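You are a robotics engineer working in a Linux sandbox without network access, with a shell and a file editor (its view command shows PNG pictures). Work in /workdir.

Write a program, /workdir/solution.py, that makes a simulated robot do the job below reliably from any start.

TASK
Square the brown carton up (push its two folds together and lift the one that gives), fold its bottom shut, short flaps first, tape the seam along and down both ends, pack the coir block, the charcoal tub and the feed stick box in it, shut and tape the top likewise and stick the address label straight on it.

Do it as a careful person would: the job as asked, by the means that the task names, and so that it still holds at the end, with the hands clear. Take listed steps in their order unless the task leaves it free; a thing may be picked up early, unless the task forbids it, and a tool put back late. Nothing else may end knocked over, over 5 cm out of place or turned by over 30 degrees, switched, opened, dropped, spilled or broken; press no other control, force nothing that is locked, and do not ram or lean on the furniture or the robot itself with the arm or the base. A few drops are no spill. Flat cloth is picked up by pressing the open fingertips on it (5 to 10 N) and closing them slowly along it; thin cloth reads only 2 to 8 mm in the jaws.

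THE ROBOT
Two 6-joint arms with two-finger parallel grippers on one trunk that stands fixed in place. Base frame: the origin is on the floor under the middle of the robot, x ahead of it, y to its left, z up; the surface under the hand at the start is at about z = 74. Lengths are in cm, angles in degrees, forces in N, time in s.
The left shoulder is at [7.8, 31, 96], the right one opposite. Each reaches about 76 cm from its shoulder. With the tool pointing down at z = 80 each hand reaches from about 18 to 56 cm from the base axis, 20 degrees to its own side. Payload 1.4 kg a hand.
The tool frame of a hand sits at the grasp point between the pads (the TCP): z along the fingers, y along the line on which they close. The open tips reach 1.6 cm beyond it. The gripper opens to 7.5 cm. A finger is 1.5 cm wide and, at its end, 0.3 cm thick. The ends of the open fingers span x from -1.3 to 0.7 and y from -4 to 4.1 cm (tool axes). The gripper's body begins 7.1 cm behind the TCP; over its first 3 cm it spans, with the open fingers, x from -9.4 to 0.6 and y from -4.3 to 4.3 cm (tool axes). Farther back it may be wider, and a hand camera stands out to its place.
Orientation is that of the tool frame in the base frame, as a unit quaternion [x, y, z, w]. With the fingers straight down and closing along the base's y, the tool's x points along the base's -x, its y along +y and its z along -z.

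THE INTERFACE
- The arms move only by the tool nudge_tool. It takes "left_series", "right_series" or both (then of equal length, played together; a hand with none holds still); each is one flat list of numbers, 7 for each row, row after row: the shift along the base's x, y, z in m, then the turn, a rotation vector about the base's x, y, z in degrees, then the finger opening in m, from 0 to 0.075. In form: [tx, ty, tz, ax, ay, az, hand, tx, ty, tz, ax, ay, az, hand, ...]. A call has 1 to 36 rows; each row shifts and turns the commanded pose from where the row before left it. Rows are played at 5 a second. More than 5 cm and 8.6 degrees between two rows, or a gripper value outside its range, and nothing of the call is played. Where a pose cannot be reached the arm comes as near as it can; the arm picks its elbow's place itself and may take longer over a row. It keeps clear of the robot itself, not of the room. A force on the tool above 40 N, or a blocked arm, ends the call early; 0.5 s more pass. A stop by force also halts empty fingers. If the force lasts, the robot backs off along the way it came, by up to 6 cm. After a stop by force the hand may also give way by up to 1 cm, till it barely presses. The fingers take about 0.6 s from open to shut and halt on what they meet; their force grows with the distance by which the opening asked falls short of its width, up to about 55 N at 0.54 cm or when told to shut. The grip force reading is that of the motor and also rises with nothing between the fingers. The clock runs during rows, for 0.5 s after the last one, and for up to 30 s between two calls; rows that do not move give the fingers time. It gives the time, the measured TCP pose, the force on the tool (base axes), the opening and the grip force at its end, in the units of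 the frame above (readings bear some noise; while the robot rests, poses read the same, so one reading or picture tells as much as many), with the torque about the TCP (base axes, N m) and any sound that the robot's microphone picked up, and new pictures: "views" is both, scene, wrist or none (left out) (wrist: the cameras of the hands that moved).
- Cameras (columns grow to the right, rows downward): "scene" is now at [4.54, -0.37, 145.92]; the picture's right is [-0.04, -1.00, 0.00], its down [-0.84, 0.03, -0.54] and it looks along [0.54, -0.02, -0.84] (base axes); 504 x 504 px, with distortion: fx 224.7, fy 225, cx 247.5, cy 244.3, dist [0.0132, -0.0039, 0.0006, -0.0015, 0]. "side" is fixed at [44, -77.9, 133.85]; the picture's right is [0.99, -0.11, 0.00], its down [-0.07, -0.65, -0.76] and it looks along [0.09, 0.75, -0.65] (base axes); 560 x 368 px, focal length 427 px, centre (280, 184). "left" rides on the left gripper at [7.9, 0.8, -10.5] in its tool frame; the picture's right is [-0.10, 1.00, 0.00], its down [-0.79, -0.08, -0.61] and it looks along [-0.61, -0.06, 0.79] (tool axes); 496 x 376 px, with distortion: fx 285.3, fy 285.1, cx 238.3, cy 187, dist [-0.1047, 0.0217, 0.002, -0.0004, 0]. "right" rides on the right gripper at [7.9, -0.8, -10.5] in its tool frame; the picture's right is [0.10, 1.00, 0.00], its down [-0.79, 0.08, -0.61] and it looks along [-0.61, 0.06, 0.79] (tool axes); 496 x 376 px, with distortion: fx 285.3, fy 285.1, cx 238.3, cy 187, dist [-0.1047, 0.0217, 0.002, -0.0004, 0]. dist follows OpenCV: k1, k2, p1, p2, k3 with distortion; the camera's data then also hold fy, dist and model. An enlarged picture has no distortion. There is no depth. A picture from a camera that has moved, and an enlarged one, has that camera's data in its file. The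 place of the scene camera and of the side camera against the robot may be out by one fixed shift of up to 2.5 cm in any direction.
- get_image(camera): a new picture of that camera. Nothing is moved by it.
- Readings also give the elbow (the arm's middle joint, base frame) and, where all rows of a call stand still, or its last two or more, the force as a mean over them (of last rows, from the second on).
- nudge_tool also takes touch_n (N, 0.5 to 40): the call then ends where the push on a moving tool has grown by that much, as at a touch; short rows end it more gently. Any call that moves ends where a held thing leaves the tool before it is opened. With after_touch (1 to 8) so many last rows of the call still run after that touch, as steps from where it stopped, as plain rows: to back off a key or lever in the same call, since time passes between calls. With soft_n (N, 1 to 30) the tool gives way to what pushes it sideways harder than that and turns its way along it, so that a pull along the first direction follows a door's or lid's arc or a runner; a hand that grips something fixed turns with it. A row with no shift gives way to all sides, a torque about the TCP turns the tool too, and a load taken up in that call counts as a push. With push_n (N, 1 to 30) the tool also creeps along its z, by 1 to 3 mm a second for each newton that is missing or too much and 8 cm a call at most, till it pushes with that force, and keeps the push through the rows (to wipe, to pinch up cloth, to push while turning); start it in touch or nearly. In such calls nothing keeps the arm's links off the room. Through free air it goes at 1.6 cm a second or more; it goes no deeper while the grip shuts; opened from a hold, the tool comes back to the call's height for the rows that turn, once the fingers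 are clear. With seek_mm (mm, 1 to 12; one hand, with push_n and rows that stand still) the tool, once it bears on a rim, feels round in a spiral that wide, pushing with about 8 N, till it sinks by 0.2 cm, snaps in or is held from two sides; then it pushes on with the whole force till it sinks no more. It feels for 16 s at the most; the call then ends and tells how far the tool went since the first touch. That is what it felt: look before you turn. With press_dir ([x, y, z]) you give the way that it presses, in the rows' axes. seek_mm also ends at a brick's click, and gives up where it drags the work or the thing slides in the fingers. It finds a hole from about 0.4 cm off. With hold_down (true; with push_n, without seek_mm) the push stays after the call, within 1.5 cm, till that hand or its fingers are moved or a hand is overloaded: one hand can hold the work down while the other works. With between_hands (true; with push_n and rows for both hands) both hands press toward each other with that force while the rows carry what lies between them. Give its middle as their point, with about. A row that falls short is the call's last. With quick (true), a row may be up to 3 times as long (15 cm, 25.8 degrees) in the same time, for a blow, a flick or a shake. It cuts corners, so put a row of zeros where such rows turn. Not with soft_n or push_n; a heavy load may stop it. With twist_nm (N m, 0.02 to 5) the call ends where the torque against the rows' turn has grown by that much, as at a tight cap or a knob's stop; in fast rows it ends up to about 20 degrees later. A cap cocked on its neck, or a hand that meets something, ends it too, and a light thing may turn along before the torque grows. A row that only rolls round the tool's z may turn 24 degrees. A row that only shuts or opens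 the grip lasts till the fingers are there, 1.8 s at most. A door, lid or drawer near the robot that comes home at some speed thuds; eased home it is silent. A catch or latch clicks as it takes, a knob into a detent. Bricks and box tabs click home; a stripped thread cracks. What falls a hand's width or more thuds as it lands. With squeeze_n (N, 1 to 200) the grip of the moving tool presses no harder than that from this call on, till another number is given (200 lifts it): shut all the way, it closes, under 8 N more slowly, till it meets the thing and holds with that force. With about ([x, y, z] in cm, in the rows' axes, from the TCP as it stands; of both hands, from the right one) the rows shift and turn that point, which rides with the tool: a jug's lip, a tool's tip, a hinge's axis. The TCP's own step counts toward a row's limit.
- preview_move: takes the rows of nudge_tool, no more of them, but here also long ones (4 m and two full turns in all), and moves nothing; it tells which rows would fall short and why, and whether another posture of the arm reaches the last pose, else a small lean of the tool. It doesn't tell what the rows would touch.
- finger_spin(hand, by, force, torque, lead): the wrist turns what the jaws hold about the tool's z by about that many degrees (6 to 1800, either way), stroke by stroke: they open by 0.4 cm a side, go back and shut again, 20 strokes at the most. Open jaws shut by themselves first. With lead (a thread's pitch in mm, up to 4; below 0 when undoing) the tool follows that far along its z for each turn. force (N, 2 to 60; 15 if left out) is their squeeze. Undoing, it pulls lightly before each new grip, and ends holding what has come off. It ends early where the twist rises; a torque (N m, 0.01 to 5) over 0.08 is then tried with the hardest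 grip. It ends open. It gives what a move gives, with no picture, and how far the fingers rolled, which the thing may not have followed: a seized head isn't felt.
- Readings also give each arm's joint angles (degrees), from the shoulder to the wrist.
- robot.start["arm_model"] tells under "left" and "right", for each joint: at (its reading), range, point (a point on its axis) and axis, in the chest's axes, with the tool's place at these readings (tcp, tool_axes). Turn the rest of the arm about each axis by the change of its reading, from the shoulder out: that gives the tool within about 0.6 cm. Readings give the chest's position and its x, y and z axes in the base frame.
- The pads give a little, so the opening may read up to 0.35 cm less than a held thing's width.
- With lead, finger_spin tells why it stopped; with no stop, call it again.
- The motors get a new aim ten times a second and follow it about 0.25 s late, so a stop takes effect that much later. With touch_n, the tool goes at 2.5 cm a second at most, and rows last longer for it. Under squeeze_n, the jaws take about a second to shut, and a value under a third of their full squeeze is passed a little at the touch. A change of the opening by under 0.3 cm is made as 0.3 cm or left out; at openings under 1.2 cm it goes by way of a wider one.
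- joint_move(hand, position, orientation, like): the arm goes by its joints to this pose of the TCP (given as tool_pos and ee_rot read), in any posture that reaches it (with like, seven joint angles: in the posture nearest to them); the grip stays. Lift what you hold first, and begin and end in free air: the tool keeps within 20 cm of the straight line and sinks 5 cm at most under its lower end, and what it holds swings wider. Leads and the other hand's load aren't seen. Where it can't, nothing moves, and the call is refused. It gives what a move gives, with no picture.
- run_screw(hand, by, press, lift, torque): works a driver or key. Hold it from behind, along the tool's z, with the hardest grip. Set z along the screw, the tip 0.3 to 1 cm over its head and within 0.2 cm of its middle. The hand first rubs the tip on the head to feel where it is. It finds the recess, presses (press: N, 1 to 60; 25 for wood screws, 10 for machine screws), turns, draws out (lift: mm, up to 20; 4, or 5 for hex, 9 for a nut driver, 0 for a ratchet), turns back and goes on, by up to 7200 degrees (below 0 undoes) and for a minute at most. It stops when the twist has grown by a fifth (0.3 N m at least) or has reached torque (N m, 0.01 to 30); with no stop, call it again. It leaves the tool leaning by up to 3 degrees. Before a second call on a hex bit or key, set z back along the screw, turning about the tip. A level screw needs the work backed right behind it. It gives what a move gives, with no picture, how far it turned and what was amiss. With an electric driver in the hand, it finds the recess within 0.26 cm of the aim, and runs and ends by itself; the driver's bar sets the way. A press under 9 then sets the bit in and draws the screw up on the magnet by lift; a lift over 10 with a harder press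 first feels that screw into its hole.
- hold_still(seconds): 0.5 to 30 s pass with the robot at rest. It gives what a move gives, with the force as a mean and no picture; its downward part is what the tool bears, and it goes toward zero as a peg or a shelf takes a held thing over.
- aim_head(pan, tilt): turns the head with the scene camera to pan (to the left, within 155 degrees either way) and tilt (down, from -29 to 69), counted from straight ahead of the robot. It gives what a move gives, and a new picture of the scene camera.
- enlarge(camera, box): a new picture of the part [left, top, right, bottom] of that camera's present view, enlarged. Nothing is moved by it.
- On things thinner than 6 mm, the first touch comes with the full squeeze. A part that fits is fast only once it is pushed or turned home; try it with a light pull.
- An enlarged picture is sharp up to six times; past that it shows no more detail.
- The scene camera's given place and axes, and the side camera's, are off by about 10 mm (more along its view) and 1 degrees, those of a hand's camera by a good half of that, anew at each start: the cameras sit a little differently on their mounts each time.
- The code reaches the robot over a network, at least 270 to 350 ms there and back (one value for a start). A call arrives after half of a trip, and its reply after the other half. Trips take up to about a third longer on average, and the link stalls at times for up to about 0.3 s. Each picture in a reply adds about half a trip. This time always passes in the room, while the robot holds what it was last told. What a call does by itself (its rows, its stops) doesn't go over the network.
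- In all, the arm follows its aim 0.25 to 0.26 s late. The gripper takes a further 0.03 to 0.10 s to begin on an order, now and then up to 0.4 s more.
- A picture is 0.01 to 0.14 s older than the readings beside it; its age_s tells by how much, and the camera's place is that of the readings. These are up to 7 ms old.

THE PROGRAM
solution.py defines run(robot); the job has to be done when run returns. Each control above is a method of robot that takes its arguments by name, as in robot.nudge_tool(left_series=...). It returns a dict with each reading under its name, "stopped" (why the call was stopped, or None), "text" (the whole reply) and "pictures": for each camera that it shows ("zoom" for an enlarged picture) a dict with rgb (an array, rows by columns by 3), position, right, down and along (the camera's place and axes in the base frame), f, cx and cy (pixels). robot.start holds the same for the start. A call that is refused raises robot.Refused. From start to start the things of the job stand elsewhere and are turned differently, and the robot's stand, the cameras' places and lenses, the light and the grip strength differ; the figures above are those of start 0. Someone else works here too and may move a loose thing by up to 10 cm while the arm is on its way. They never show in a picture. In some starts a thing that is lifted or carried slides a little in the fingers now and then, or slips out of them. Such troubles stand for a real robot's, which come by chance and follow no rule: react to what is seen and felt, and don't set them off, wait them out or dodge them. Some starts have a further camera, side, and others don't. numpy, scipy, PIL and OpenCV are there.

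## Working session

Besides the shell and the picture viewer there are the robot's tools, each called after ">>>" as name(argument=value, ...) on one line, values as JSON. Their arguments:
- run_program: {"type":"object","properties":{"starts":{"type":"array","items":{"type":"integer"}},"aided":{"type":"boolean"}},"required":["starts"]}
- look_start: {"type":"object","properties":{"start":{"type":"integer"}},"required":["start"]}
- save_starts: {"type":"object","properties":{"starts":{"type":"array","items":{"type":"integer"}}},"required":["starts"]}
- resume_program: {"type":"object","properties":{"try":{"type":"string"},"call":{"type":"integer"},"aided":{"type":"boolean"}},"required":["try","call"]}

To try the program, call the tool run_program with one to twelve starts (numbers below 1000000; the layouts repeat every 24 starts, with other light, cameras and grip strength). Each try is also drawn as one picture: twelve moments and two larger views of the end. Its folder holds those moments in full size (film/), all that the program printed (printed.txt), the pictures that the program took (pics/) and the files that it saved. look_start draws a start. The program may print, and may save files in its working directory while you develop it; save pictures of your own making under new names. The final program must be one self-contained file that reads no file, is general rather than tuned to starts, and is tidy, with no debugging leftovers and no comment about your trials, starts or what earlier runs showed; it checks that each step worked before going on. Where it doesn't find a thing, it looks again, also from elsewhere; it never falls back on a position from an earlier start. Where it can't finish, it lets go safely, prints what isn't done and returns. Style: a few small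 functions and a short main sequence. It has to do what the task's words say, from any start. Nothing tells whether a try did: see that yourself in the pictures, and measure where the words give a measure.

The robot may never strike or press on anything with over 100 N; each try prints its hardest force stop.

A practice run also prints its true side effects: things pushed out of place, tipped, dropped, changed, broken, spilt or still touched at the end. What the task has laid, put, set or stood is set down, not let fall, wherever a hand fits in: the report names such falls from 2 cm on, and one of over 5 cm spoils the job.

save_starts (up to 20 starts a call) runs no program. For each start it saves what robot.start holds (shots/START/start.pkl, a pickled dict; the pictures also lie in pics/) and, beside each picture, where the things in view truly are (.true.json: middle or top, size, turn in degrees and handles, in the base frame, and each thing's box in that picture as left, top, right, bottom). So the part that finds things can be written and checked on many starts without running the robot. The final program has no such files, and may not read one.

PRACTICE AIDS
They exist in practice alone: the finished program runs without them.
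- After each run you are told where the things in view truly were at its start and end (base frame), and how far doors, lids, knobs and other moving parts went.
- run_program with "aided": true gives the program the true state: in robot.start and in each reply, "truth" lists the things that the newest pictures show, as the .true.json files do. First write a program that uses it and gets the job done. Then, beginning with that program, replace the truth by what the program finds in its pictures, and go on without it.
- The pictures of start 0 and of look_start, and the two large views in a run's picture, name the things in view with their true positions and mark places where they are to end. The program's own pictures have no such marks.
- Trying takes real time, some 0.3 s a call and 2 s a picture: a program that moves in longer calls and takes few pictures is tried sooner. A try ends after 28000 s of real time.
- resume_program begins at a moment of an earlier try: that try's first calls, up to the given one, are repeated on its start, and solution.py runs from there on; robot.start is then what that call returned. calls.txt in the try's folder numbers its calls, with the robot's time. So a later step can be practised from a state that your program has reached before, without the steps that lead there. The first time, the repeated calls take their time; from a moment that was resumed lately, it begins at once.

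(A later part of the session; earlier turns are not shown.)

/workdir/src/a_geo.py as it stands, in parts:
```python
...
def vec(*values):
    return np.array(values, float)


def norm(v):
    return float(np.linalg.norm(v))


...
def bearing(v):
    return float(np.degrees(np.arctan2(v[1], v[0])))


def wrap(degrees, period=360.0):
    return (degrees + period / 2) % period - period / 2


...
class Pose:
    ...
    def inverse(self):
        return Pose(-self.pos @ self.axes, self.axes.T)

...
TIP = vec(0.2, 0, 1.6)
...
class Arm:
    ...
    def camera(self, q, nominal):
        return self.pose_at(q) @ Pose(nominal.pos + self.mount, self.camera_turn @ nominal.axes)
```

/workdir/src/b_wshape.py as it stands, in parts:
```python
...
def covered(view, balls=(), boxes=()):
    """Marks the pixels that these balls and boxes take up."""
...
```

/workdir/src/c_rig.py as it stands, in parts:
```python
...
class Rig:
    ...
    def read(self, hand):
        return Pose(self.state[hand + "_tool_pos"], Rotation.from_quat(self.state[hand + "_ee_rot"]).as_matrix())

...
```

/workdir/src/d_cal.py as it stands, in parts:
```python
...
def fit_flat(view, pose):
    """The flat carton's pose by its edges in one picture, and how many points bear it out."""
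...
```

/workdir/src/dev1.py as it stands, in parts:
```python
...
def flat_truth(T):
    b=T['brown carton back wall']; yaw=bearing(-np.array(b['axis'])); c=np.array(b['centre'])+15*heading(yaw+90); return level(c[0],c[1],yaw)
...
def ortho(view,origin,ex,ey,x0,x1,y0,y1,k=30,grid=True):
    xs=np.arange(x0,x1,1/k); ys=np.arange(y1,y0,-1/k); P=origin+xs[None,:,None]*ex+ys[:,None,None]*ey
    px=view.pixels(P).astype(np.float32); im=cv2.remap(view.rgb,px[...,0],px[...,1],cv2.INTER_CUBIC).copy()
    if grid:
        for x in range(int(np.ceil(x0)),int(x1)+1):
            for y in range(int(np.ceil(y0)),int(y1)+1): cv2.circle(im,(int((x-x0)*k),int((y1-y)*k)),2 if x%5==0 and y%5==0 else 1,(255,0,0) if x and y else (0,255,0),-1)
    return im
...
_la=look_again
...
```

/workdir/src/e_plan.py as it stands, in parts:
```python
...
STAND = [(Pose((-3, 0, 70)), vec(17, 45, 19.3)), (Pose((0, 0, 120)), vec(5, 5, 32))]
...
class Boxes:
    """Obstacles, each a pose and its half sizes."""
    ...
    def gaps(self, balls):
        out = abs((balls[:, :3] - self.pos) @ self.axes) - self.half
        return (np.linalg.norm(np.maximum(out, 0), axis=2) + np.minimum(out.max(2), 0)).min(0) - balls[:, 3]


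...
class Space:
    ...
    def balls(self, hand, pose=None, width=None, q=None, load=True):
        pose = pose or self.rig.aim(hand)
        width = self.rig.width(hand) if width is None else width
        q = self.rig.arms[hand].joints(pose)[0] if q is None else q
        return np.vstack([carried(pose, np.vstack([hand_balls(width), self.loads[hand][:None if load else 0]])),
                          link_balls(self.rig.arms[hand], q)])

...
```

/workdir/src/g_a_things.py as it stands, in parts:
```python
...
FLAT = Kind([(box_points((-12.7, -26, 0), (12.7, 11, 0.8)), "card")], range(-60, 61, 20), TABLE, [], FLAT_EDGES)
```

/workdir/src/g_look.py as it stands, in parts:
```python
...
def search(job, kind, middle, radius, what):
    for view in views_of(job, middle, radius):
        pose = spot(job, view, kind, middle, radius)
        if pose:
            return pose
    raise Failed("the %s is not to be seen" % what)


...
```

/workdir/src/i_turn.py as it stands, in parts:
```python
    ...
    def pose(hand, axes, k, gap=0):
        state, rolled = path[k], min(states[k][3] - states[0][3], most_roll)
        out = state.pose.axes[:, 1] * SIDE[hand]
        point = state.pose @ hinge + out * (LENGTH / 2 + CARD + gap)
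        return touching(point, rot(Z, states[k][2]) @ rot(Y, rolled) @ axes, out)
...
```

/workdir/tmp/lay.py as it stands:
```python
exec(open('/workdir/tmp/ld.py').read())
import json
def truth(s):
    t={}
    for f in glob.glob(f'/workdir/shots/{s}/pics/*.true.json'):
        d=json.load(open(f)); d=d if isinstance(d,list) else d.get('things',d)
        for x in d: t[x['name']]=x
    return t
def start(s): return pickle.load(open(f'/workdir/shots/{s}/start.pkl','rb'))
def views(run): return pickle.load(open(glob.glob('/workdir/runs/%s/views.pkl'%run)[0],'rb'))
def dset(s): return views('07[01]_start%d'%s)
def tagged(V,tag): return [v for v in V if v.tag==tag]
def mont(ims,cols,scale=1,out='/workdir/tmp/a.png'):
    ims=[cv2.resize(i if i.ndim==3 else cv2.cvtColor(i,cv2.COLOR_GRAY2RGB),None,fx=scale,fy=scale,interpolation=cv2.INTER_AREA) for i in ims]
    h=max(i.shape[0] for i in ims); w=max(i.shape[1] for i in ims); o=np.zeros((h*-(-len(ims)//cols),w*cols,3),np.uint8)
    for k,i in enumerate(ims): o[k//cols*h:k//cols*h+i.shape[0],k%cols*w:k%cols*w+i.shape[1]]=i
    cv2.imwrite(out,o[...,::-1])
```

```bash
cd /workdir && sed -n 1,37p src/harness.py; cat src/dev1.py | sed -n 1,118p; grep -n "^#\?10[0-3] \|^99 " runs/088_start69/calls.txt | cut -c1-300
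```

```text
import pickle as _pk, traceback as _tb, types as _ty
class _Count:
    def __init__(s,robot,n,start): s._r=robot; s.n=n; s.start=start; s.Refused=robot.Refused
    def __getattr__(s,name):
        def call(**kw):
            s.n+=1; return getattr(s._r,name)(**kw)
        return call
def _reg():
    m=_ty.ModuleType('sol'); _sys.modules['sol']=m
    for k,v in list(globals().items()):
        if isinstance(v,type) and v.__module__ in(__name__,'builtins','sol') and k[0].isupper() and k!='Rotation':
            try: v.__module__='sol'; setattr(m,k,v)
            except TypeError: pass
def run(robot):
    _reg(); t0=time.time()
    if _RESUME:
        n,start,job=_pk.load(open(_RESUME,'rb')); r=_Count(robot,n,start); job.rig.robot=r; job.rig.state=robot.start if 'left_tool_pos' in robot.start else job.rig.state
    else:
        r=_Count(robot,0,robot.start); job=Job(r)
    if LABEL in job.places: _put(job,LABEL,job.places[LABEL])
    JOB[0]=job; end='ok'; k=-1
    globals()['print']=log
    try:
        for k in range(_FIRST,_LAST+1):
            what,step,*args=STEPS[k]; TAG[0]=str(k)
            if _ONCE: globals()[step.__name__](job,*args)
            elif not attempt(job,globals()[step.__name__],*args): raise Failed('gave up')
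            job.rig.robot=None; _pk.dump((r.n,r.start,job),open('ck_%d.pkl'%k,'wb')); job.rig.robot=r
            log('-- %d %s done, call %d, t %.0f, real %.0f'%(k,what,r.n,job.rig.state['t'],time.time()-t0))
        if 'extra' in globals(): extra(job)
    except Exception as e:
        end='FAILED %r'%e; log(_tb.format_exc()[-700:])
    del globals()['print']
    if not DRY: _pk.dump(VIEWS,open('views.pkl','wb'))
    open('log.txt','w').write('\n'.join(LOG)+'\n'); open('trace.txt','w').write('\n'.join(TRACE)+'\n')
    print('step',k,end,'troubles',sum(l.startswith('Trouble') for l in LOG),'real %.0f'%(time.time()-t0))
import time, sys as _sys
np.set_printoptions(precision=2, suppress=True, linewidth=200)
DRY=False; VIEWS=[]; TAG=['']; LOG=[]; TRACE=[]; JOB=[None]
def log(*a): s=' '.join(str(x) for x in a); LOG.append(s); TRACE.append(s)
def tdict(r): return {t['name']:t for t in r.get('truth') or []}
def flat_truth(T):
    b=T['brown carton back wall']; yaw=bearing(-np.array(b['axis'])); c=np.array(b['centre'])+15*heading(yaw+90); return level(c[0],c[1],yaw)
TN={COIR:COIR,FEED:FEED,TUB:TUB,GUN:'green tape gun',LABEL:LABEL}
def thing_truth(n,t):
    x=t[TN[n]]; return level(*x['centre'][:2],x['yaw']+90*(n==LABEL),KINDS[n].z)
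def box(c,h): return np.array([np.array(c)+vec(a,b,0)*h for a in(-1,1) for b in(-1,1)])
def ortho(view,origin,ex,ey,x0,x1,y0,y1,k=30,grid=True):
    xs=np.arange(x0,x1,1/k); ys=np.arange(y1,y0,-1/k); P=origin+xs[None,:,None]*ex+ys[:,None,None]*ey
    px=view.pixels(P).astype(np.float32); im=cv2.remap(view.rgb,px[...,0],px[...,1],cv2.INTER_CUBIC).copy()
    if grid:
        for x in range(int(np.ceil(x0)),int(x1)+1):
            for y in range(int(np.ceil(y0)),int(y1)+1): cv2.circle(im,(int((x-x0)*k),int((y1-y)*k)),2 if x%5==0 and y%5==0 else 1,(255,0,0) if x and y else (0,255,0),-1)
    return im
Pose.__repr__=lambda p:'P(%.1f,%.1f,%.1f;%.0f)'%(*p.pos,bearing(p.axes[:,0]))
def caller(skip=('_mv2','move','feel','pinch','let_go','set_grip','touch','travel','park','_dbg','<lambda>','clamp','roll','_roll2','_v2','zoom','look','_view')):
    f=_sys._getframe(2); via=''
    while f.f_code.co_name in skip: via=f.f_code.co_name[:4]+'.'; f=f.f_back
    return '%s:%d %s'%(f.f_code.co_name,f.f_lineno,via)
def fit_carton(t,prior):
    c=prior.changed(); obs={}
    for n,x in t.items():
        if n.startswith('brown carton') and 'now' in x:
            w=n.split()[2:]
            if w[1]=='wall':
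                c.angle=180-x['now'] if w[0]=='back' else x['now']; obs[w[0]]=x['centre']
            else:
                k=(w[0],BOTTOM if w[1]=='bottom' else TOP); c.flaps[k]=x['now']; obs[k]=x['centre']
    if 'brown carton' in t: obs['front']=t['brown carton']['centre']
    c.err=9; c.obs=set(obs)
    if len(obs)<3: return c
    P=c.changed(pose=Pose()).panels(); a=np.array([P[k][0].pos for k in obs]); b=np.array(list(obs.values()))
    R=Rotation.align_vectors(b-b.mean(0),a-a.mean(0))[0].as_matrix(); c.pose=Pose(b.mean(0)-R@a.mean(0),R); c.err=abs(c.pose@a-b).max(); return c
def cstr(c):
    return 'C%s roll %.0f z %.1f ang %.0f '%(c.stance().round(1),np.degrees(c.pose.axes[2,1]),c.corners()[:,2].min()-TABLE,c.angle)+' '.join('%s%s=%.0f'%(k[0][0],'bt'[k[1]>0],a) for k,a in sorted(c.flaps.items(),key=lambda i:i[0][::-1]) if abs(a)>1.5 and k in getattr(c,'obs',[k]))
_play=Rig._play
def _dbg(s,series,options):
    who=caller(); stop=_play(s,series,options); st=s.state; o='  #%d t%.0f %s'%(s.robot.n,st['t'],who)
    for h in series:
        p=s.pose(h); o+=' %s tip%s lag%s F%s w%.2f'%(h[0].upper(),(p@TIP).round(1),(p@TIP-s.aim(h)@TIP).round(1),s.force(h).round(0),s.width(h))
    o+=''.join(' ['+l[:60]+']' for l in st['text'].split('\n') if 'heard' in l)
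    t=tdict(st)
    if t and getattr(JOB[0],'carton',None):
        c=fit_carton(t,JOB[0].carton)
        if c.err<9: o+='\n         '+cstr(c)
        for h,(n,g) in JOB[0].held.items():
            if TN.get(n) in t: o+=' | %s in hand %s'%(n[:4],((s.pose(h)@g.inverse()).inverse()@t[TN[n]]['centre']).round(1))
    TRACE.append(o)
    if (stop or 'out of reach' in st['text']) and 'touc' not in who:
        log('  !! #%d %s'%(s.robot.n,who),[l[:170] for l in st['text'].split('\n') if 'reach' in l or l.startswith('stopped')])
    return stop
Rig._play=_dbg
def why(S,h,pose,boxes,width,other=None):
    q,m=S.rig.arms[h].joints(pose); b=S.balls(h,pose,width,q); g=boxes.gaps(b)
    return 'q%s m%.0f box%.1f@%d stand%.1f'%(q.round(0),m,g.min(),g.argmin(),S.stand.gaps(b[:-2]).min())+('' if other is None else ' other%.1f'%ball_gap(b,other))
_best=Space.best
def _fmt(o): return ' '.join(str((x[:,2].round(1),x[:,0].round(1)) if getattr(x,'shape',0)==(3,3) else _fmt(x) if isinstance(x,tuple) else round(float(x),2) if isinstance(x,(float,np.floating)) else x) for x in (o if isinstance(o,tuple) else [o]))
def _best2(options,rooms,what,*a,**k):
    options=list(options); t0=time.process_time()
    try:
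        o=_best(options,rooms,what,*a,**k)
        log('   >',what,_fmt(o),'room %.1f'%min(rooms(o)),'%.0fs'%(time.process_time()-t0)); return o
    except Failed:
        R=sorted([(-min(r),i,r) for i in range(0,len(options),1+len(options)//400) for r in [list(rooms(options[i]))]])
        for _,i,r in R[:2]: log('   no',what,_fmt(options[i]),np.array(r))
        if not R: log('   no options',what)
        raise
Space.best=staticmethod(_best2)
_v=Rig._view
def _v2(s,camera,reply,name):
    v=_v(s,camera,reply,name); v.truth=tdict(reply); v.tag=TAG[0]+' '+caller(); v.call=s.robot.n; job=JOB[0]
    v.prior=getattr(job,'carton',None); v.places=dict(job.places); v.held=dict(job.held); v.hands={h:s.pose(h) for h in SIDE}
    v.balls=np.vstack([job.space.balls(h,s.pose(h)) for h in SIDE]); VIEWS.append(v); return v
Rig._view=_v2
def sidezoom(rig,centre,half):
    r=rig.robot
    if 'side' not in r.start['pictures']: return {}
    v=View(r.start['pictures']['side']); p=v.pixels(centre); k=half*v.focal[0]/norm(centre-v.camera.pos); kx=k*560/368
    return tdict(r.enlarge(camera='side',box=[float(max(0,p[0]-kx)),float(max(0,p[1]-k)),float(min(560,p[0]+kx)),float(min(368,p[1]+k))]))
_put=Job.put
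def _put2(job,n,pose):
    _put(job,n,pose); t=VIEWS[-1].truth if VIEWS else {}; who=caller(())
    if TN[n] in t and who.split(':')[0] in('locate','confirm','look_round'):
        T=thing_truth(n,t); log('    %s %s %s err %s %.0f'%(who,n[:6],pose,(pose.pos-T.pos)[:2].round(1),wrap(bearing(pose.axes[:,0])-bearing(T.axes[:,0]),180)*(n!=TUB)))
Job.put=_put2
_la=look_again
def look_again(job,view,kind,before):
    p=_la(job,view,kind,before)
    if p is None or kind is FLAT: log('    again',before,p)
    return p
def true_carton(job,v):
    t=dict(v.truth)
    if t and len([n for n in t if n.startswith('brown carton')])<7: t.update(sidezoom(job.rig,job.carton.middle(),20))
    v.true=fit_carton(t,job.carton); return v.true
def cdiff(c,t):
    if t.err>1: return 'no truth'
    fl=[k for k in c.flaps if k in t.obs and abs(c.flaps[k]-t.flaps[k])>3]
    return 'err %s ang %+.0f '%((c.stance()-t.stance()).round(1),c.angle-t.angle)+' '.join('%s%s %.0f/%.0f'%(k[0][0],'bt'[k[1]>0],c.flaps[k],t.flaps[k]) for k in fl)
_cl=carton_likenesses; _LK=[]
def carton_likenesses(job,radius):
    _LK.append(_cl(job,radius)); return _LK[-1]
_see=see_carton
def see_carton(job,shut=None):
    _LK.clear()
    try: _see(job,shut)
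    finally:
        if _LK:
            f=_LK[-1][1]; f.view.fit=job.carton
            log('    saw',cstr(job.carton),'q%.2f'%f.quality(job.carton),'SEARCHED'*(len(_LK)>3),cdiff(job.carton,true_carton(job,f.view)))
_cc=confirm_carton
def confirm_carton(job):
    try: _cc(job)
    except Failed:
        c=_LK[-1][0]; c.view.true=fit_carton(c.view.truth,job.carton); log('    confirm failed',cdiff(job.carton,c.view.true)); raise
99:99 283.8 s nudge_tool
100:100 285.2 s nudge_tool
101:101 286.5 s nudge_tool
102:102 286.8 s enlarge
103:103 294.4 s nudge_tool
```

```bash
cd /workdir && cat tmp/ld.py; cat > tmp/strip.py <<'EOF'
exec(open('/workdir/tmp/lay.py').read())
import re,os
rows=[]
for d in sorted(glob.glob('/workdir/runs/08[2-8]_start*'))+sorted(glob.glob('/workdir/runs/07[5-9]_start*')):
    if not os.path.exists(d+'/views.pkl') or not os.path.exists(d+'/trace.txt'): continue
    try: V=pickle.load(open(d+'/views.pkl','rb'))
    except Exception as e: continue
    vs=[v for v in V if 'confirm_flat' in v.tag]
    T=open(d+'/trace.txt').read().split('\n')
    for v in vs:
        tip=v.hands['left']@TIP
        if tip[2]>76 or v.hands['left'].axes[2,2]<-0.9: continue
        nxt=[l for l in T if l.startswith('  #%d '%(v.call+1))]
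        if not nxt or 'ease_open' not in nxt[0]: continue
        n=len(v.balls)//2; b=v.balls[:n]
        g=Boxes(STAND).gaps(b[:-2]); k=g.argmin()
        print(os.path.basename(d),v.call,'tip',tip.round(1),'z',v.hands['left'].axes[:,2].round(2),'gap %.1f'%g.min(),k-len(b)+14,b[k].round(1),re.search(r'L tip\[[^\]]*\]',nxt[0]).group(0))
EOF
python tmp/strip.py
```

```text
import glob,sys,types,pickle
__name__='sol'
exec(''.join(open(f).read() for f in sorted(glob.glob('/workdir/src/[a-y]_*.py'))+['/workdir/src/dev1.py']))
m=types.ModuleType('sol'); m.__dict__.update(globals()); sys.modules['sol']=m
def ck(run,name): return pickle.load(open(glob.glob('/workdir/runs/%s*/ck_%s.pkl'%(run,name))[0],'rb'))[2]
082_start0 65 tip [ 31.3 -12.9  74. ] z [ 0.58 -0.17 -0.8 ] gap 2.1 3 [ 20.2 -14.4  89.1   4.1] L tip[ 33.  -12.8  73.8]
082_start1 64 tip [ 29.4 -14.1  74.1] z [ 0.56 -0.37 -0.74] gap 0.1 3 [ 18.2 -11.7  89.    4.1] L tip[ 31.  -13.9  73.9]
082_start2 77 tip [30.2 -8.6 74. ] z [ 0.58 -0.16 -0.8 ] gap 0.9 3 [ 19.  -10.1  89.1   4.1] L tip[32.  -8.5 73.9]
082_start3 64 tip [32.6 -5.7 74. ] z [ 0.6  -0.11 -0.8 ] gap 3.6 3 [21.7 -8.3 89.1  4.1] L tip[34.2 -5.7 73.8]
082_start4 62 tip [ 31.6 -17.7  74.1] z [ 0.59 -0.16 -0.79] gap 2.3 3 [ 20.4 -19.4  89.1   4.1] L tip[ 33.3 -17.6  73.7]
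082_start5 78 tip [ 30.5 -11.8  74.3] z [ 0.6  -0.02 -0.8 ] gap 1.9 3 [ 20.  -15.9  89.4   4.1] L tip[ 32.2 -11.4  74.1]
082_start6 110 tip [ 29.2 -15.   74.2] z [ 0.6  -0.12 -0.79] gap -0.0 3 [ 18.1 -17.3  89.2   4.1] L tip[ 30.9 -14.8  73.9]
082_start7 77 tip [ 31.6 -22.5  74.5] z [ 0.5  -0.43 -0.75] gap 2.9 3 [ 21.  -18.7  89.5   4.1] L tip[ 33.4 -22.4  74. ]
084_start10 80 tip [ 32.5 -14.1  74.2] z [ 0.54 -0.26 -0.8 ] gap 3.1 3 [ 21.2 -13.7  89.3   4.1] L tip[ 34.  -14.2  73.9]
084_start11 77 tip [ 32.1 -19.9  74.3] z [ 0.57 -0.2  -0.8 ] gap 2.8 3 [ 20.9 -20.9  89.3   4.1] L tip[ 33.8 -20.1  73.9]
084_start12 65 tip [37.5 -1.9 74.1] z [ 0.44 -0.41 -0.8 ] gap 7.6 5 [24.3  5.3 95.2  4.3] L tip[38.6 -2.7 73.8]
084_start13 76 tip [ 30.8 -19.3  74.1] z [ 0.59 -0.16 -0.8 ] gap 1.5 3 [ 19.6 -21.   89.1   4.1] L tip[ 32.3 -19.4  73.8]
084_start14 78 tip [ 32.6 -15.7  74.2] z [ 0.6  -0.08 -0.8 ] gap 3.0 10 [ 13.    5.1 106.3   5. ] L tip[ 34.4 -15.6  74. ]
084_start15 92 tip [ 32.  -11.2  74.2] z [ 0.59 -0.14 -0.8 ] gap 2.8 3 [ 20.9 -13.2  89.2   4.1] L tip[ 33.8 -11.2  73.9]
084_start16 77 tip [ 37.7 -21.2  74.5] z [ 0.52 -0.42 -0.75] gap 6.4 10 [ 16.2   6.8 107.5   5. ] L tip[ 39.2 -21.2  74. ]
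084_start17 116 tip [29.9 -3.3 74.3] z [ 0.31 -0.58 -0.75] gap 2.7 4 [20.2  6.2 92.2  4.1] L tip[30.8 -4.3 74.1]
084_start18 80 tip [ 33.1 -17.8  74.2] z [ 0.59 -0.08 -0.8 ] gap 4.1 10 [ 14.1   4.  104.    5. ] L tip[ 34.8 -17.5  73.8]
084_start6 76 tip [ 32.7 -15.8  74.2] z [ 0.58 -0.17 -0.8 ] gap 3.4 3 [ 21.5 -17.3  89.2   4.1] L tip[ 34.4 -15.8  73.8]
084_start8 76 tip [ 32.1 -21.2  74.5] z [ 0.57 -0.2  -0.8 ] gap 2.8 3 [ 20.9 -22.   89.5   4.1] L tip[ 33.7 -21.5  74. ]
084_start9 79 tip [ 32.  -18.8  74.3] z [ 0.59 -0.13 -0.8 ] gap 2.9 3 [ 21.  -21.   89.4   4.1] L tip[ 33.9 -18.7  74. ]
086_start28 112 tip [ 31.7 -17.5  74.2] z [ 0.58 -0.16 -0.8 ] gap 2.5 3 [ 20.6 -19.2  89.3   4.1] L tip[ 33.3 -17.6  73.8]
086_start31 91 tip [ 33.2 -26.1  74.5] z [ 0.53 -0.4  -0.75] gap 4.1 10 [ 14.1   3.9 103.7   5. ] L tip[ 34.9 -25.9  74. ]
086_start46 86 tip [ 32.3 -20.6  74.2] z [ 0.58 -0.19 -0.8 ] gap 3.0 3 [ 21.1 -21.7  89.3   4.1] L tip[ 34.  -20.6  73.8]
088_start67 101 tip [ 32.4 -18.4  74.1] z [ 0.6  -0.14 -0.79] gap 3.0 3 [ 21.1 -20.4  89.    4.1] L tip[ 33.9 -18.2  73.7]
088_start68 86 tip [ 36.5 -17.5  74.2] z [ 0.6  -0.29 -0.74] gap 5.8 10 [ 15.6   6.9 108.9   5. ] L tip[ 37.8 -17.1  73.8]
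088_start69 102 tip [ 36.  -25.4  74.6] z [ 0.54 -0.37 -0.75] gap 5.7 10 [ 15.7   3.9 103.2   5. ] L tip[ 37.8 -25.1  74.2]
088_start69 141 tip [ 36.1 -24.7  74.5] z [ 0.52 -0.4  -0.75] gap 5.8 10 [ 15.8   4.5 105.    5. ] L tip[ 37.9 -24.4  74.2]
088_start69 176 tip [ 37.3 -24.4  74.2] z [ 0.55 -0.38 -0.75] gap 6.3 10 [ 16.3   4.3 103.9   5. ] L tip[ 39.  -24.3  73.6]
088_start70 86 tip [ 32.9 -20.9  74.3] z [ 0.58 -0.19 -0.79] gap 3.4 3 [ 21.5 -22.   89.2   4.1] L tip[ 34.5 -21.1  73.9]
088_start71 107 tip [ 39.2 -23.6  74.3] z [ 0.51 -0.42 -0.75] gap 7.4 10 [ 17.4   5.1 105.8   5. ] L tip[ 40.5 -23.6  73.7]
088_start72 73 tip [ 31.5 -13.2  74.2] z [ 0.58 -0.17 -0.8 ] gap 2.2 3 [ 20.3 -14.7  89.3   4.1] L tip[ 33.4 -13.   74. ]
088_start73 86 tip [ 31.9 -16.4  74. ] z [ 0.58 -0.15 -0.8 ] gap 2.1 10 [ 12.    6.2 106.1   5. ] L tip[ 33.9 -15.9  73.7]
088_start74 86 tip [32.3 -7.9 74.1] z [ 0.57 -0.19 -0.8 ] gap 3.0 3 [21.1 -9.  89.1  4.1] L tip[34.1 -7.8 73.9]
088_start75 72 tip [32.9 -5.6 74.2] z [ 0.6  -0.11 -0.79] gap 3.7 3 [21.8 -8.2 89.1  4.1] L tip[34.4 -5.4 74. ]
088_start76 72 tip [ 31.5 -17.9  74.2] z [ 0.58 -0.15 -0.8 ] gap 2.3 3 [ 20.4 -19.7  89.2   4.1] L tip[ 33.  -17.6  73.8]
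088_start77 86 tip [ 30.5 -13.1  74.2] z [ 0.61 -0.03 -0.79] gap 1.8 3 [ 19.9 -17.1  89.2   4.1] L tip[ 32.1 -12.8  74. ]
088_start78 73 tip [ 29.5 -14.8  73.9] z [ 0.54 -0.12 -0.83] gap 1.5 3 [ 19.6 -17.2  89.7   4.1] L tip[ 31.1 -14.7  73.7]
```

```bash
cd /workdir && cat > tmp/t69.py <<'EOF'
exec(open('/workdir/tmp/lay.py').read())
V=views('088_start69')
ims=[]
for v in V:
    if v.call in (102,141,176):
        T=flat_truth(v.truth) if 'brown carton back wall' in v.truth else None
        tip=v.hands['left']@TIP
        print(v.call,T,v.prior.pose,'tip in true',(T.inverse()@tip).round(2),'in prior',(v.prior.pose.inverse()@tip).round(2))
        im=ortho(v,T.pos,-T.axes[:,1],T.axes[:,0],-8,8,-18,-6,k=36)
        p=T.inverse()@tip; cv2.circle(im,(int((-p[1]+8)*36),int((-6-p[0])*36)),4,(0,255,255),1)
        ims.append(im)
mont(ims,3,0.8)
EOF
python tmp/t69.py; sed -n 126,150p runs/088_start69/trace.txt | cut -c1-250; sed -n 204,216p runs/088_start69/trace.txt | cut -c1-250;  sed -n 275,288p runs/088_start69/trace.txt | cut -c1-250
```

```text
102 P(49.7,-24.7,74.0;0) P(50.0,-25.5,74.0;-0) tip in true [-13.72  -0.69   0.57] in prior [-14.05   0.04   0.57]
141 P(49.6,-24.8,74.0;-3) P(50.1,-25.4,74.0;-3) tip in true [-13.54  -0.61   0.53] in prior [-14.03  -0.1    0.53]
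176 P(51.0,-24.0,74.0;-1) P(51.3,-24.7,74.0;-1) tip in true [-13.66  -0.7    0.22] in prior [-13.99   0.03   0.22]
  #100 t285 ease_open:1497 touc. L tip[ 36.  -25.4  74.7] lag[0. 0. 0.] F[ 0. -4. -1.] w0.00
         C[ 49.7 -32.2   0.2  -0. ] roll 0 z 0.1 ang 2 
  #101 t286 ease_open:1497 touc. L tip[ 36.  -25.4  74.6] lag[0. 0. 0.] F[ 1. -6. -1.] w0.00
         C[ 49.7 -32.2   0.2  -0. ] roll 0 z 0.1 ang 2 
    again P(50.0,-25.5,74.0;-0) P(49.6,-25.2,74.0;-0)
  #103 t294 ease_open:1503 _mv2. L tip[ 37.8 -25.1  74.2] lag[ 2.5 -2.9  4.2] F[-4.  1. 22.] w0.00
         C[ 49.7 -32.2   0.2  -0. ] roll 0 z 0.1 ang 2 
  #104 t297 ease_open:1504 _mv2. R tip[ 46.8 -50.9  74.1] lag[ 0.5 -2.1 -0.1] F[-4. -6.  2.] w0.00 L tip[ 37.9 -25.4  74.4] lag[ 2.8 -1.8  4.1] F[-4.  4. 20.] w0.00
         C[ 49.7 -32.2   0.3  -0. ] roll 0 z 0.1 ang 2 
  #105 t301 ease_open:1506 _mv2. R tip[ 48.  -49.8  80.6] lag[ 1.3 -2.6 -0.4] F[ 4. -8. -3.] w0.00
         C[ 48.6 -31.    6.7 -38.5] roll 0 z 0.0 ang 2 
  #106 t307 ease_open:1506 _mv2. R tip[ 46.9 -36.8  87.7] lag[-0.1  0.1 -0. ] F[ 3. -2.  0.] w0.00
         C[ 51.8 -30.3   8.4  -0.1] roll 0 z 0.1 ang 2 
  #107 t311 ease_open:1507 _mv2. R tip[ 47.  -51.3  85.1] lag[0.1 0.  0.1] F[-3.  2. -0.] w0.00 L tip[ 38.5 -25.2  74.4] lag[ 3.2 -3.   4.4] F[-1. -0. 18.] w0.00
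         C[ 51.8 -30.3   8.4   0.1] roll 0 z 0.0 ang 2 
  #108 t315 ease_open:1508 _mv2. L tip[ 33.1 -25.5  79.4] lag[ 0.1 -0.1 -0.1] F[ 2. -4.  0.] w0.00
         C[ 51.7 -30.2   8.6  -0. ] roll 0 z 0.1 ang 2 
  #110 t323 see_carton:1360 park. L tip[24.4 41.4 97.5] lag[0.2 0.  0.1] F[-1. -0. -2.] w0.00
         C[ 51.7 -30.2   8.6  -0. ] roll 0 z 0.1 ang 2 
  #111 t325 see_carton:1360 park. R tip[ 19.2 -58.1  98. ] lag[ 0.3 -0.   0. ] F[ 0. -1. -2.] w0.00
         C[ 51.7 -30.2   8.7   1.5] roll 1 z -0.4 ang 2 
    saw C[ 51.8 -30.8   7.7   0. ] roll 0 z 0.0 ang 2  q0.94  err [ 0.1 -0.6 -0.9 -1.5] ang +0 
Trouble: the carton did not stay square.
  #114 t329 back_off:2405 let_. L tip[24.4 41.4 97.6] lag[ 0.2 -0.   0.1] F[-0. -1. -0.] w1.50
         C[ 51.7 -30.2   8.7   1.5] roll 1 z -0.4 ang 2 
  #142 t406 ease_open:1503 _mv2. L tip[ 37.9 -24.4  74.2] lag[ 2.6 -3.   4.3] F[-5.  1. 21.] w0.00
         C[ 49.4 -32.4  -3.1  -0. ] roll 0 z 0.1 ang 2 
  #143 t409 ease_open:1504 _mv2. R tip[ 45.5 -50.9  74.1] lag[ 0.3 -2.3 -0. ] F[  3. -11.   2.] w0.00 L tip[ 37.9 -24.7  74.4] lag[ 2.9 -2.   4.1] F[-4.  5. 20.] w0.00
         C[ 49.4 -32.4  -3.1  -0. ] roll 0 z 0.1 ang 2 
  #144 t413 ease_open:1506 _mv2. R tip[ 46.9 -49.8  80.7] lag[ 1.3 -2.7 -0.3] F[ 2. -7. -4.] w0.00
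         C[ 48.2 -31.    4.3 -41.8] roll 0 z -0.0 ang 2 
  #145 t414 ease_open:1506 _mv2. R tip[ 46.9 -48.7  81.8] lag[0. 0. 0.] F[ 4. -2.  0.] w0.00
         C[ 51.7 -29.    5.5   1.8] roll 6 z 0.1 ang 2 
  !! #145 ease_open:1506 _mv2. ['stopped in row 4 (left hand): the force on the tool passed its limit at 40 N (the readings are from after the stop); the commanded pose is now the measured one']
Trouble: a move was stopped in row 4 (left hand): the force on the tool passed its limit at 40 N (the readings are from after the stop).
  #146 t416 back_off:2405 let_. L tip[ 38.2 -25.   74.6] lag[ 0.2 -0.2  0.3] F[-1. -0.  5.] w1.48
         C[ 52.8 -29.2   4.7  -1.1] roll 5 z 0.0 ang 2 
  #147 t417 withdraw:883 _mv2. L tip[ 37.  -24.   76.6] lag[-0.3  0.4 -0.7] F[ 1. -6. -2.] w1.50
  #177 t501 ease_open:1503 _mv2. L tip[ 39.  -24.3  73.6] lag[ 2.5 -3.2  4. ] F[-3. -2. 20.] w0.00
         C[ 51.3 -31.7  -2.5  -0.1] roll 0 z 0.1 ang 2 
  #178 t504 ease_open:1504 _mv2. R tip[ 47.7 -50.1  74.1] lag[ 0.4 -2.2 -0.1] F[-2. -6.  4.] w0.00 L tip[ 38.9 -24.6  73.7] lag[ 2.7 -2.   3.7] F[-3.  4. 19.] w0.00
         C[ 51.3 -31.6  -2.5  -0.1] roll 0 z 0.1 ang 2 
  #179 t508 ease_open:1506 _mv2. R tip[ 48.2 -48.4  80.7] lag[ 0.5 -2.  -0.3] F[ 1. -6. -1.] w0.00
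         C[ 51.5 -30.6  -1.8   0.2] roll 0 z 0.0 ang 28 
  #180 t514 ease_open:1506 _mv2. R tip[ 48.7 -36.9  87.7] lag[ 0.5 -0.8  0. ] F[ 3. -2.  2.] w0.00
         C[ 51.7 -24.6  -1.8   0. ] roll 0 z 0.0 ang 85 
  #181 t518 ease_open:1507 _mv2. R tip[ 48.  -50.5  85.1] lag[0.1 0.  0.1] F[-6.  4. -1.] w0.00 L tip[ 39.1 -24.3  73.6] lag[ 2.6 -3.1  4. ] F[-4. -1. 20.] w0.00
         C[ 51.6 -30.5  -1.8  -0.1] roll 0 z 0.0 ang 30 
  #182 t522 ease_open:1508 _mv2. L tip[ 34.3 -24.5  78.8] lag[-0.  -0.1 -0.3] F[ 2. -3. -1.] w0.00
         C[ 51.5 -30.4  -1.8   0. ] roll 0 z 0.0 ang 30 
  #184 t530 see_carton:1360 park. L tip[24.4 41.3 97.3] lag[ 0.2 -0.1 -0.2] F[1. 1. 1.] w0.00
         C[ 51.5 -30.4  -1.9   0.1] roll 0 z 0.0 ang 30 
```

View /workdir/tmp/a.png

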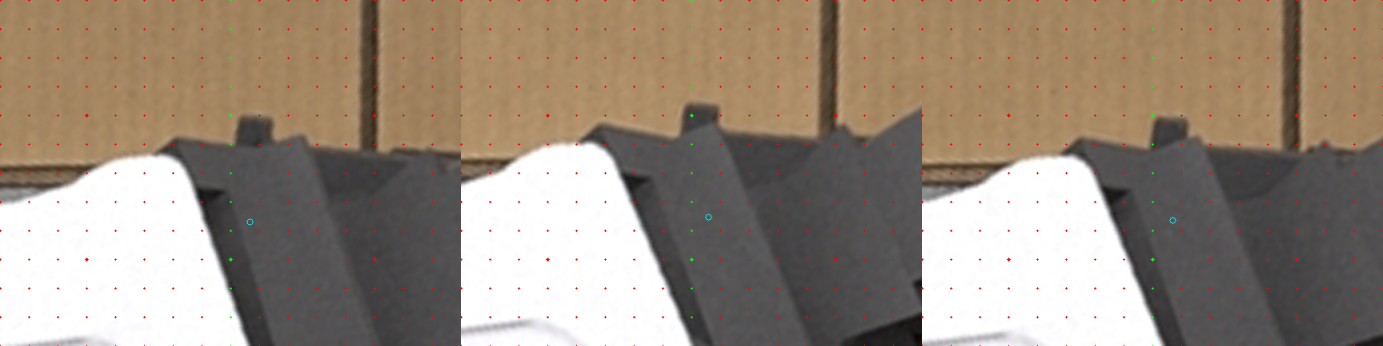

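```bash
cd /workdir && grep -n "def fit_flat" -A22 src/d_cal.py; grep -n "FLAT_EDGES\|FLAT_MIDDLE" src/d_cal.py; cat > tmp/flat.py <<'EOF'
exec(open('/workdir/tmp/lay.py').read())
import re,os
class J:
    def hidden(s,view,point,carton=True):
        nearer = lambda at: norm(at - view.camera.pos) < norm(point - view.camera.pos) + 1
        return covered(view,[b for b in view.balls if nearer(b[:3])],[])
E=[]
for d in sorted(glob.glob('/workdir/runs/08[2-8]_start*')):
    if not os.path.exists(d+'/views.pkl'): continue
    V=pickle.load(open(d+'/views.pkl','rb'))
    for i,v in enumerate(V):
        if 'confirm_flat' in v.tag and (v.hands['left']@TIP)[2]>80 and 'brown carton back wall' in v.truth:
            T=flat_truth(v.truth); P=v.prior.pose
            w=[u for u in V[:i] if 'views_of' in u.tag or 'look_round' in u.tag][-1]
            e=lambda p: vec(*(T.inverse()@p.pos)[:2],wrap(bearing(p.axes[:,0])-bearing(T.axes[:,0])))
            a=_la(J(),v,FLAT,P); b,n=fit_flat(v,P)
            E.append([e(P),e(a) if a else e(P),e(b)])
            print(os.path.basename(d),T,*[x.round(2) for x in E[-1]],n)
E=np.array(E); print(E.mean(0),E.std(0),sep='\n')
EOF
python tmp/flat.py
```

```text
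114:def fit_flat(view, pose):
115-    """The flat carton's pose by its edges in one picture, and how many points bear it out."""
116-    change, at = np.zeros(3), lambda change: pose @ level(*change, 0)
117-    shift = best_shift(view, FLAT_EDGES, pose, 27)
118-    for window in (18, 10, 5, 4):
119-        match = Match(view, FLAT_EDGES, at(change), window, shift)
120-        change = least_squares(lambda x: np.r_[match.misfit(at(x)), x], change, loss="cauchy", f_scale=window / 5).x
121-        shift = (0, 0)
122-    return at(change), (abs(match.misfit(at(change))) < 2).sum()
3:FLAT_MIDDLE = vec(0, -7.5, 1)
4:FLAT_EDGES = Edges([edge for s in (-1, 1) for edge in (
84:        edges, own = FLAT_EDGES, np.zeros(6)
117:    shift = best_shift(view, FLAT_EDGES, pose, 27)
119:        match = Match(view, FLAT_EDGES, at(change), window, shift)
082_start0 P(45.3,-13.7,74.0;-3) [-0.08  0.13  0.62] [-0.2   0.13  0.19] [-0.13  0.16 -0.05] 127
082_start1 P(43.0,-14.5,74.0;0) [ 0.27  0.1  -0.55] [ 0.07  0.22 -0.8 ] [ 0.13  0.27 -0.97] 128
082_start2 P(44.4,-8.9,74.0;-3) [-0.24 -0.15  1.14] [-0.36 -0.07  0.71] [-0.24 -0.06  0.41] 128
082_start3 P(46.3,-4.6,74.0;3) [ 0.19 -0.25  0.55] [-0.02 -0.05  0.29] [-0.06 -0.06  0.25] 132
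082_start4 P(45.4,-17.8,74.0;-2) [ 0.15 -0.12  0.62] [ 0.03 -0.04  0.02] [-0.04 -0.03  0.02] 126
082_start5 P(43.9,-9.1,74.0;11) [0.32 0.05 0.75] [0.12 0.17 0.14] [0.1  0.19 0.2 ] 135
082_start6 P(43.1,-13.5,74.0;2) [-0.03 -1.   -0.1 ] [-0.23 -0.88 -0.53] [-0.32 -0.86 -0.51] 137
082_start6 P(43.1,-13.5,74.0;2) [ 0.01 -1.06  0.21] [-0.28 -0.87 -0.48] [-0.31 -0.86 -0.51] 137
082_start6 P(43.1,-13.5,74.0;2) [-0.1  -0.94  0.21] [-0.22 -0.86 -0.65] [-0.31 -0.85 -0.52] 136
082_start6 P(43.1,-13.5,74.0;2) [ 0.01 -0.95 -0.02] [-0.27 -0.87 -0.46] [-0.3  -0.85 -0.52] 137
082_start7 P(45.3,-24.2,74.0;-7) [ 0.26 -0.09 -0.02] [ 0.06  0.03 -0.45] [ 0.08  0.1  -0.65] 120
084_start10 P(45.7,-16.9,74.0;-13) [ 0.4  -0.08  0.62] [-0.08 -0.09 -0.5 ] [-0.23 -0.1  -0.23] 125
084_start11 P(45.7,-20.8,74.0;-5) [ 0.37 -0.35 -0.43] [ 0.17 -0.26 -0.6 ] [ 0.16 -0.27 -0.66] 125
084_start12 P(49.7,-8.8,74.0;-30) [-0.07  0.06  1.21] [-0.28  0.18  0.53] [-0.23  0.2   0.4 ] 114
084_start13 P(44.4,-19.5,74.0;-2) [ 0.19 -0.39 -0.16] [-0.12 -0.27 -0.59] [-0.22 -0.24 -0.68] 129
084_start14 P(45.9,-14.2,74.0;6) [ 0.52 -0.33 -0.25] [ 0.32 -0.21 -0.5 ] [ 0.32 -0.21 -0.67] 127
084_start15 P(45.8,-11.2,74.0;-1) [ 0.15 -0.13  0.42] [ 0.03 -0.05 -0.01] [ 0.03 -0.06 -0.19] 127
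084_start16 P(50.8,-21.7,74.0;-6) [ 0.85 -0.86  0.09] [ 0.24 -0.54 -0.6 ] [ 0.15 -0.91 -0.37] 100
084_start17 P(42.1,-9.8,74.0;-28) [ 0.14 -0.26 -0.02] [-0.06 -0.26 -0.45] [-0.08 -0.25 -0.49] 150
084_start18 P(46.8,-16.0,74.0;6) [ 0.1  -0.21  0.38] [-0.1   0.07 -0.31] [-0.04  0.07 -0.43] 115
084_start6 P(46.5,-15.3,74.0;-2) [ 0.11 -1.03 -0.47] [-0.17 -0.91 -0.73] [-0.2  -0.92 -0.87] 137
084_start8 P(45.9,-22.7,74.0;-6) [ 0.08 -0.04  0.14] [-0.12  0.16 -0.29] [-0.05  0.21 -0.43] 123
084_start9 P(46.1,-18.2,74.0;2) [-0.04 -0.13  0.39] [-0.15 -0.02 -0.47] [-0.16  0.05 -0.59] 121
086_start28 P(45.4,-17.8,74.0;-2) [ 0.13 -0.    0.7 ] [ 0.01 -0.    0.27] [-0.03  0.02  0.19] 126
086_start31 P(46.7,-26.9,74.0;-4) [0.35 0.01 0.49] [0.15 0.13 0.23] [ 0.17  0.07 -0.08] 87
086_start46 P(45.9,-21.5,74.0;-5) [ 0.29 -0.17  0.77] [ 0.09 -0.06 -0.26] [ 0.02 -0.07 -0.26] 126
088_start67 P(46.1,-17.9,74.0;1) [ 0.16 -0.29  0.21] [ 0.04 -0.21 -0.39] [ 0.03 -0.17 -0.56] 127
088_start68 P(49.5,-15.2,74.0;6) [ 0.56 -0.55  1.16] [ 0.15 -0.24 -0.3 ] [-0.06 -0.05 -0.15] 97
088_start69 P(49.7,-24.7,74.0;0) [ 0.33 -0.77 -0.16] [-0.07 -0.49 -0.16] [-0.05 -0.46 -0.35] 135
088_start69 P(49.6,-24.8,74.0;-3) [ 0.48 -0.57 -0.26] [ 0.2  -0.49 -0.69] [ 0.2  -0.52 -0.81] 136
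088_start69 P(51.0,-24.0,74.0;-1) [ 0.33 -0.68  0.21] [ 0.05 -0.48 -0.22] [ 0.01 -0.49 -0.28] 131
088_start70 P(46.4,-21.7,74.0;-5) [ 0.33 -0.46  0.46] [-0.07 -0.19 -0.23] [-0.12 -0.18 -0.3 ] 125
088_start71 P(52.7,-24.7,74.0;-7) [ 0.33 -0.32  0.97] [ 0.4  -0.12 -0.32] [ 0.24 -0.02 -0.  ] 118
088_start72 P(45.3,-13.7,74.0;-3) [ 0.24 -0.08  1.09] [0.12 0.12 0.06] [0.07 0.14 0.22] 127
088_start73 P(45.7,-16.4,74.0;-1) [ 0.23 -0.08 -0.21] [ 0.11  0.2  -0.81] [ 0.14  0.19 -0.86] 127
088_start74 P(46.0,-8.8,74.0;-5) [ 0.27 -0.22 -0.11] [-0.05 -0.1  -0.29] [-0.06 -0.09 -0.31] 152
088_start75 P(46.3,-4.6,74.0;3) [ 0.4  -0.15  0.32] [ 0.2  -0.07  0.06] [ 0.09 -0.1   0.04] 128
088_start76 P(45.4,-17.8,74.0;-2) [-0.14 -0.19  0.78] [-0.14 -0.11 -0.34] [-0.18 -0.06 -0.33] 132
088_start77 P(43.8,-10.8,74.0;11) [ 0.39  0.14 -0.03] [ 0.07  0.06 -0.46] [ 0.01  0.11 -0.54] 130
088_start78 P(43.1,-13.5,74.0;2) [ 0.33 -0.67  0.83] [ 0.12 -0.55  0.4 ] [ 0.07 -0.52  0.45] 126
[[ 0.21 -0.33  0.31]
 [-0.01 -0.2  -0.25]
 [-0.03 -0.19 -0.3 ]]
[[0.21 0.35 0.47]
 [0.17 0.33 0.37]
 [0.16 0.35 0.37]]
```

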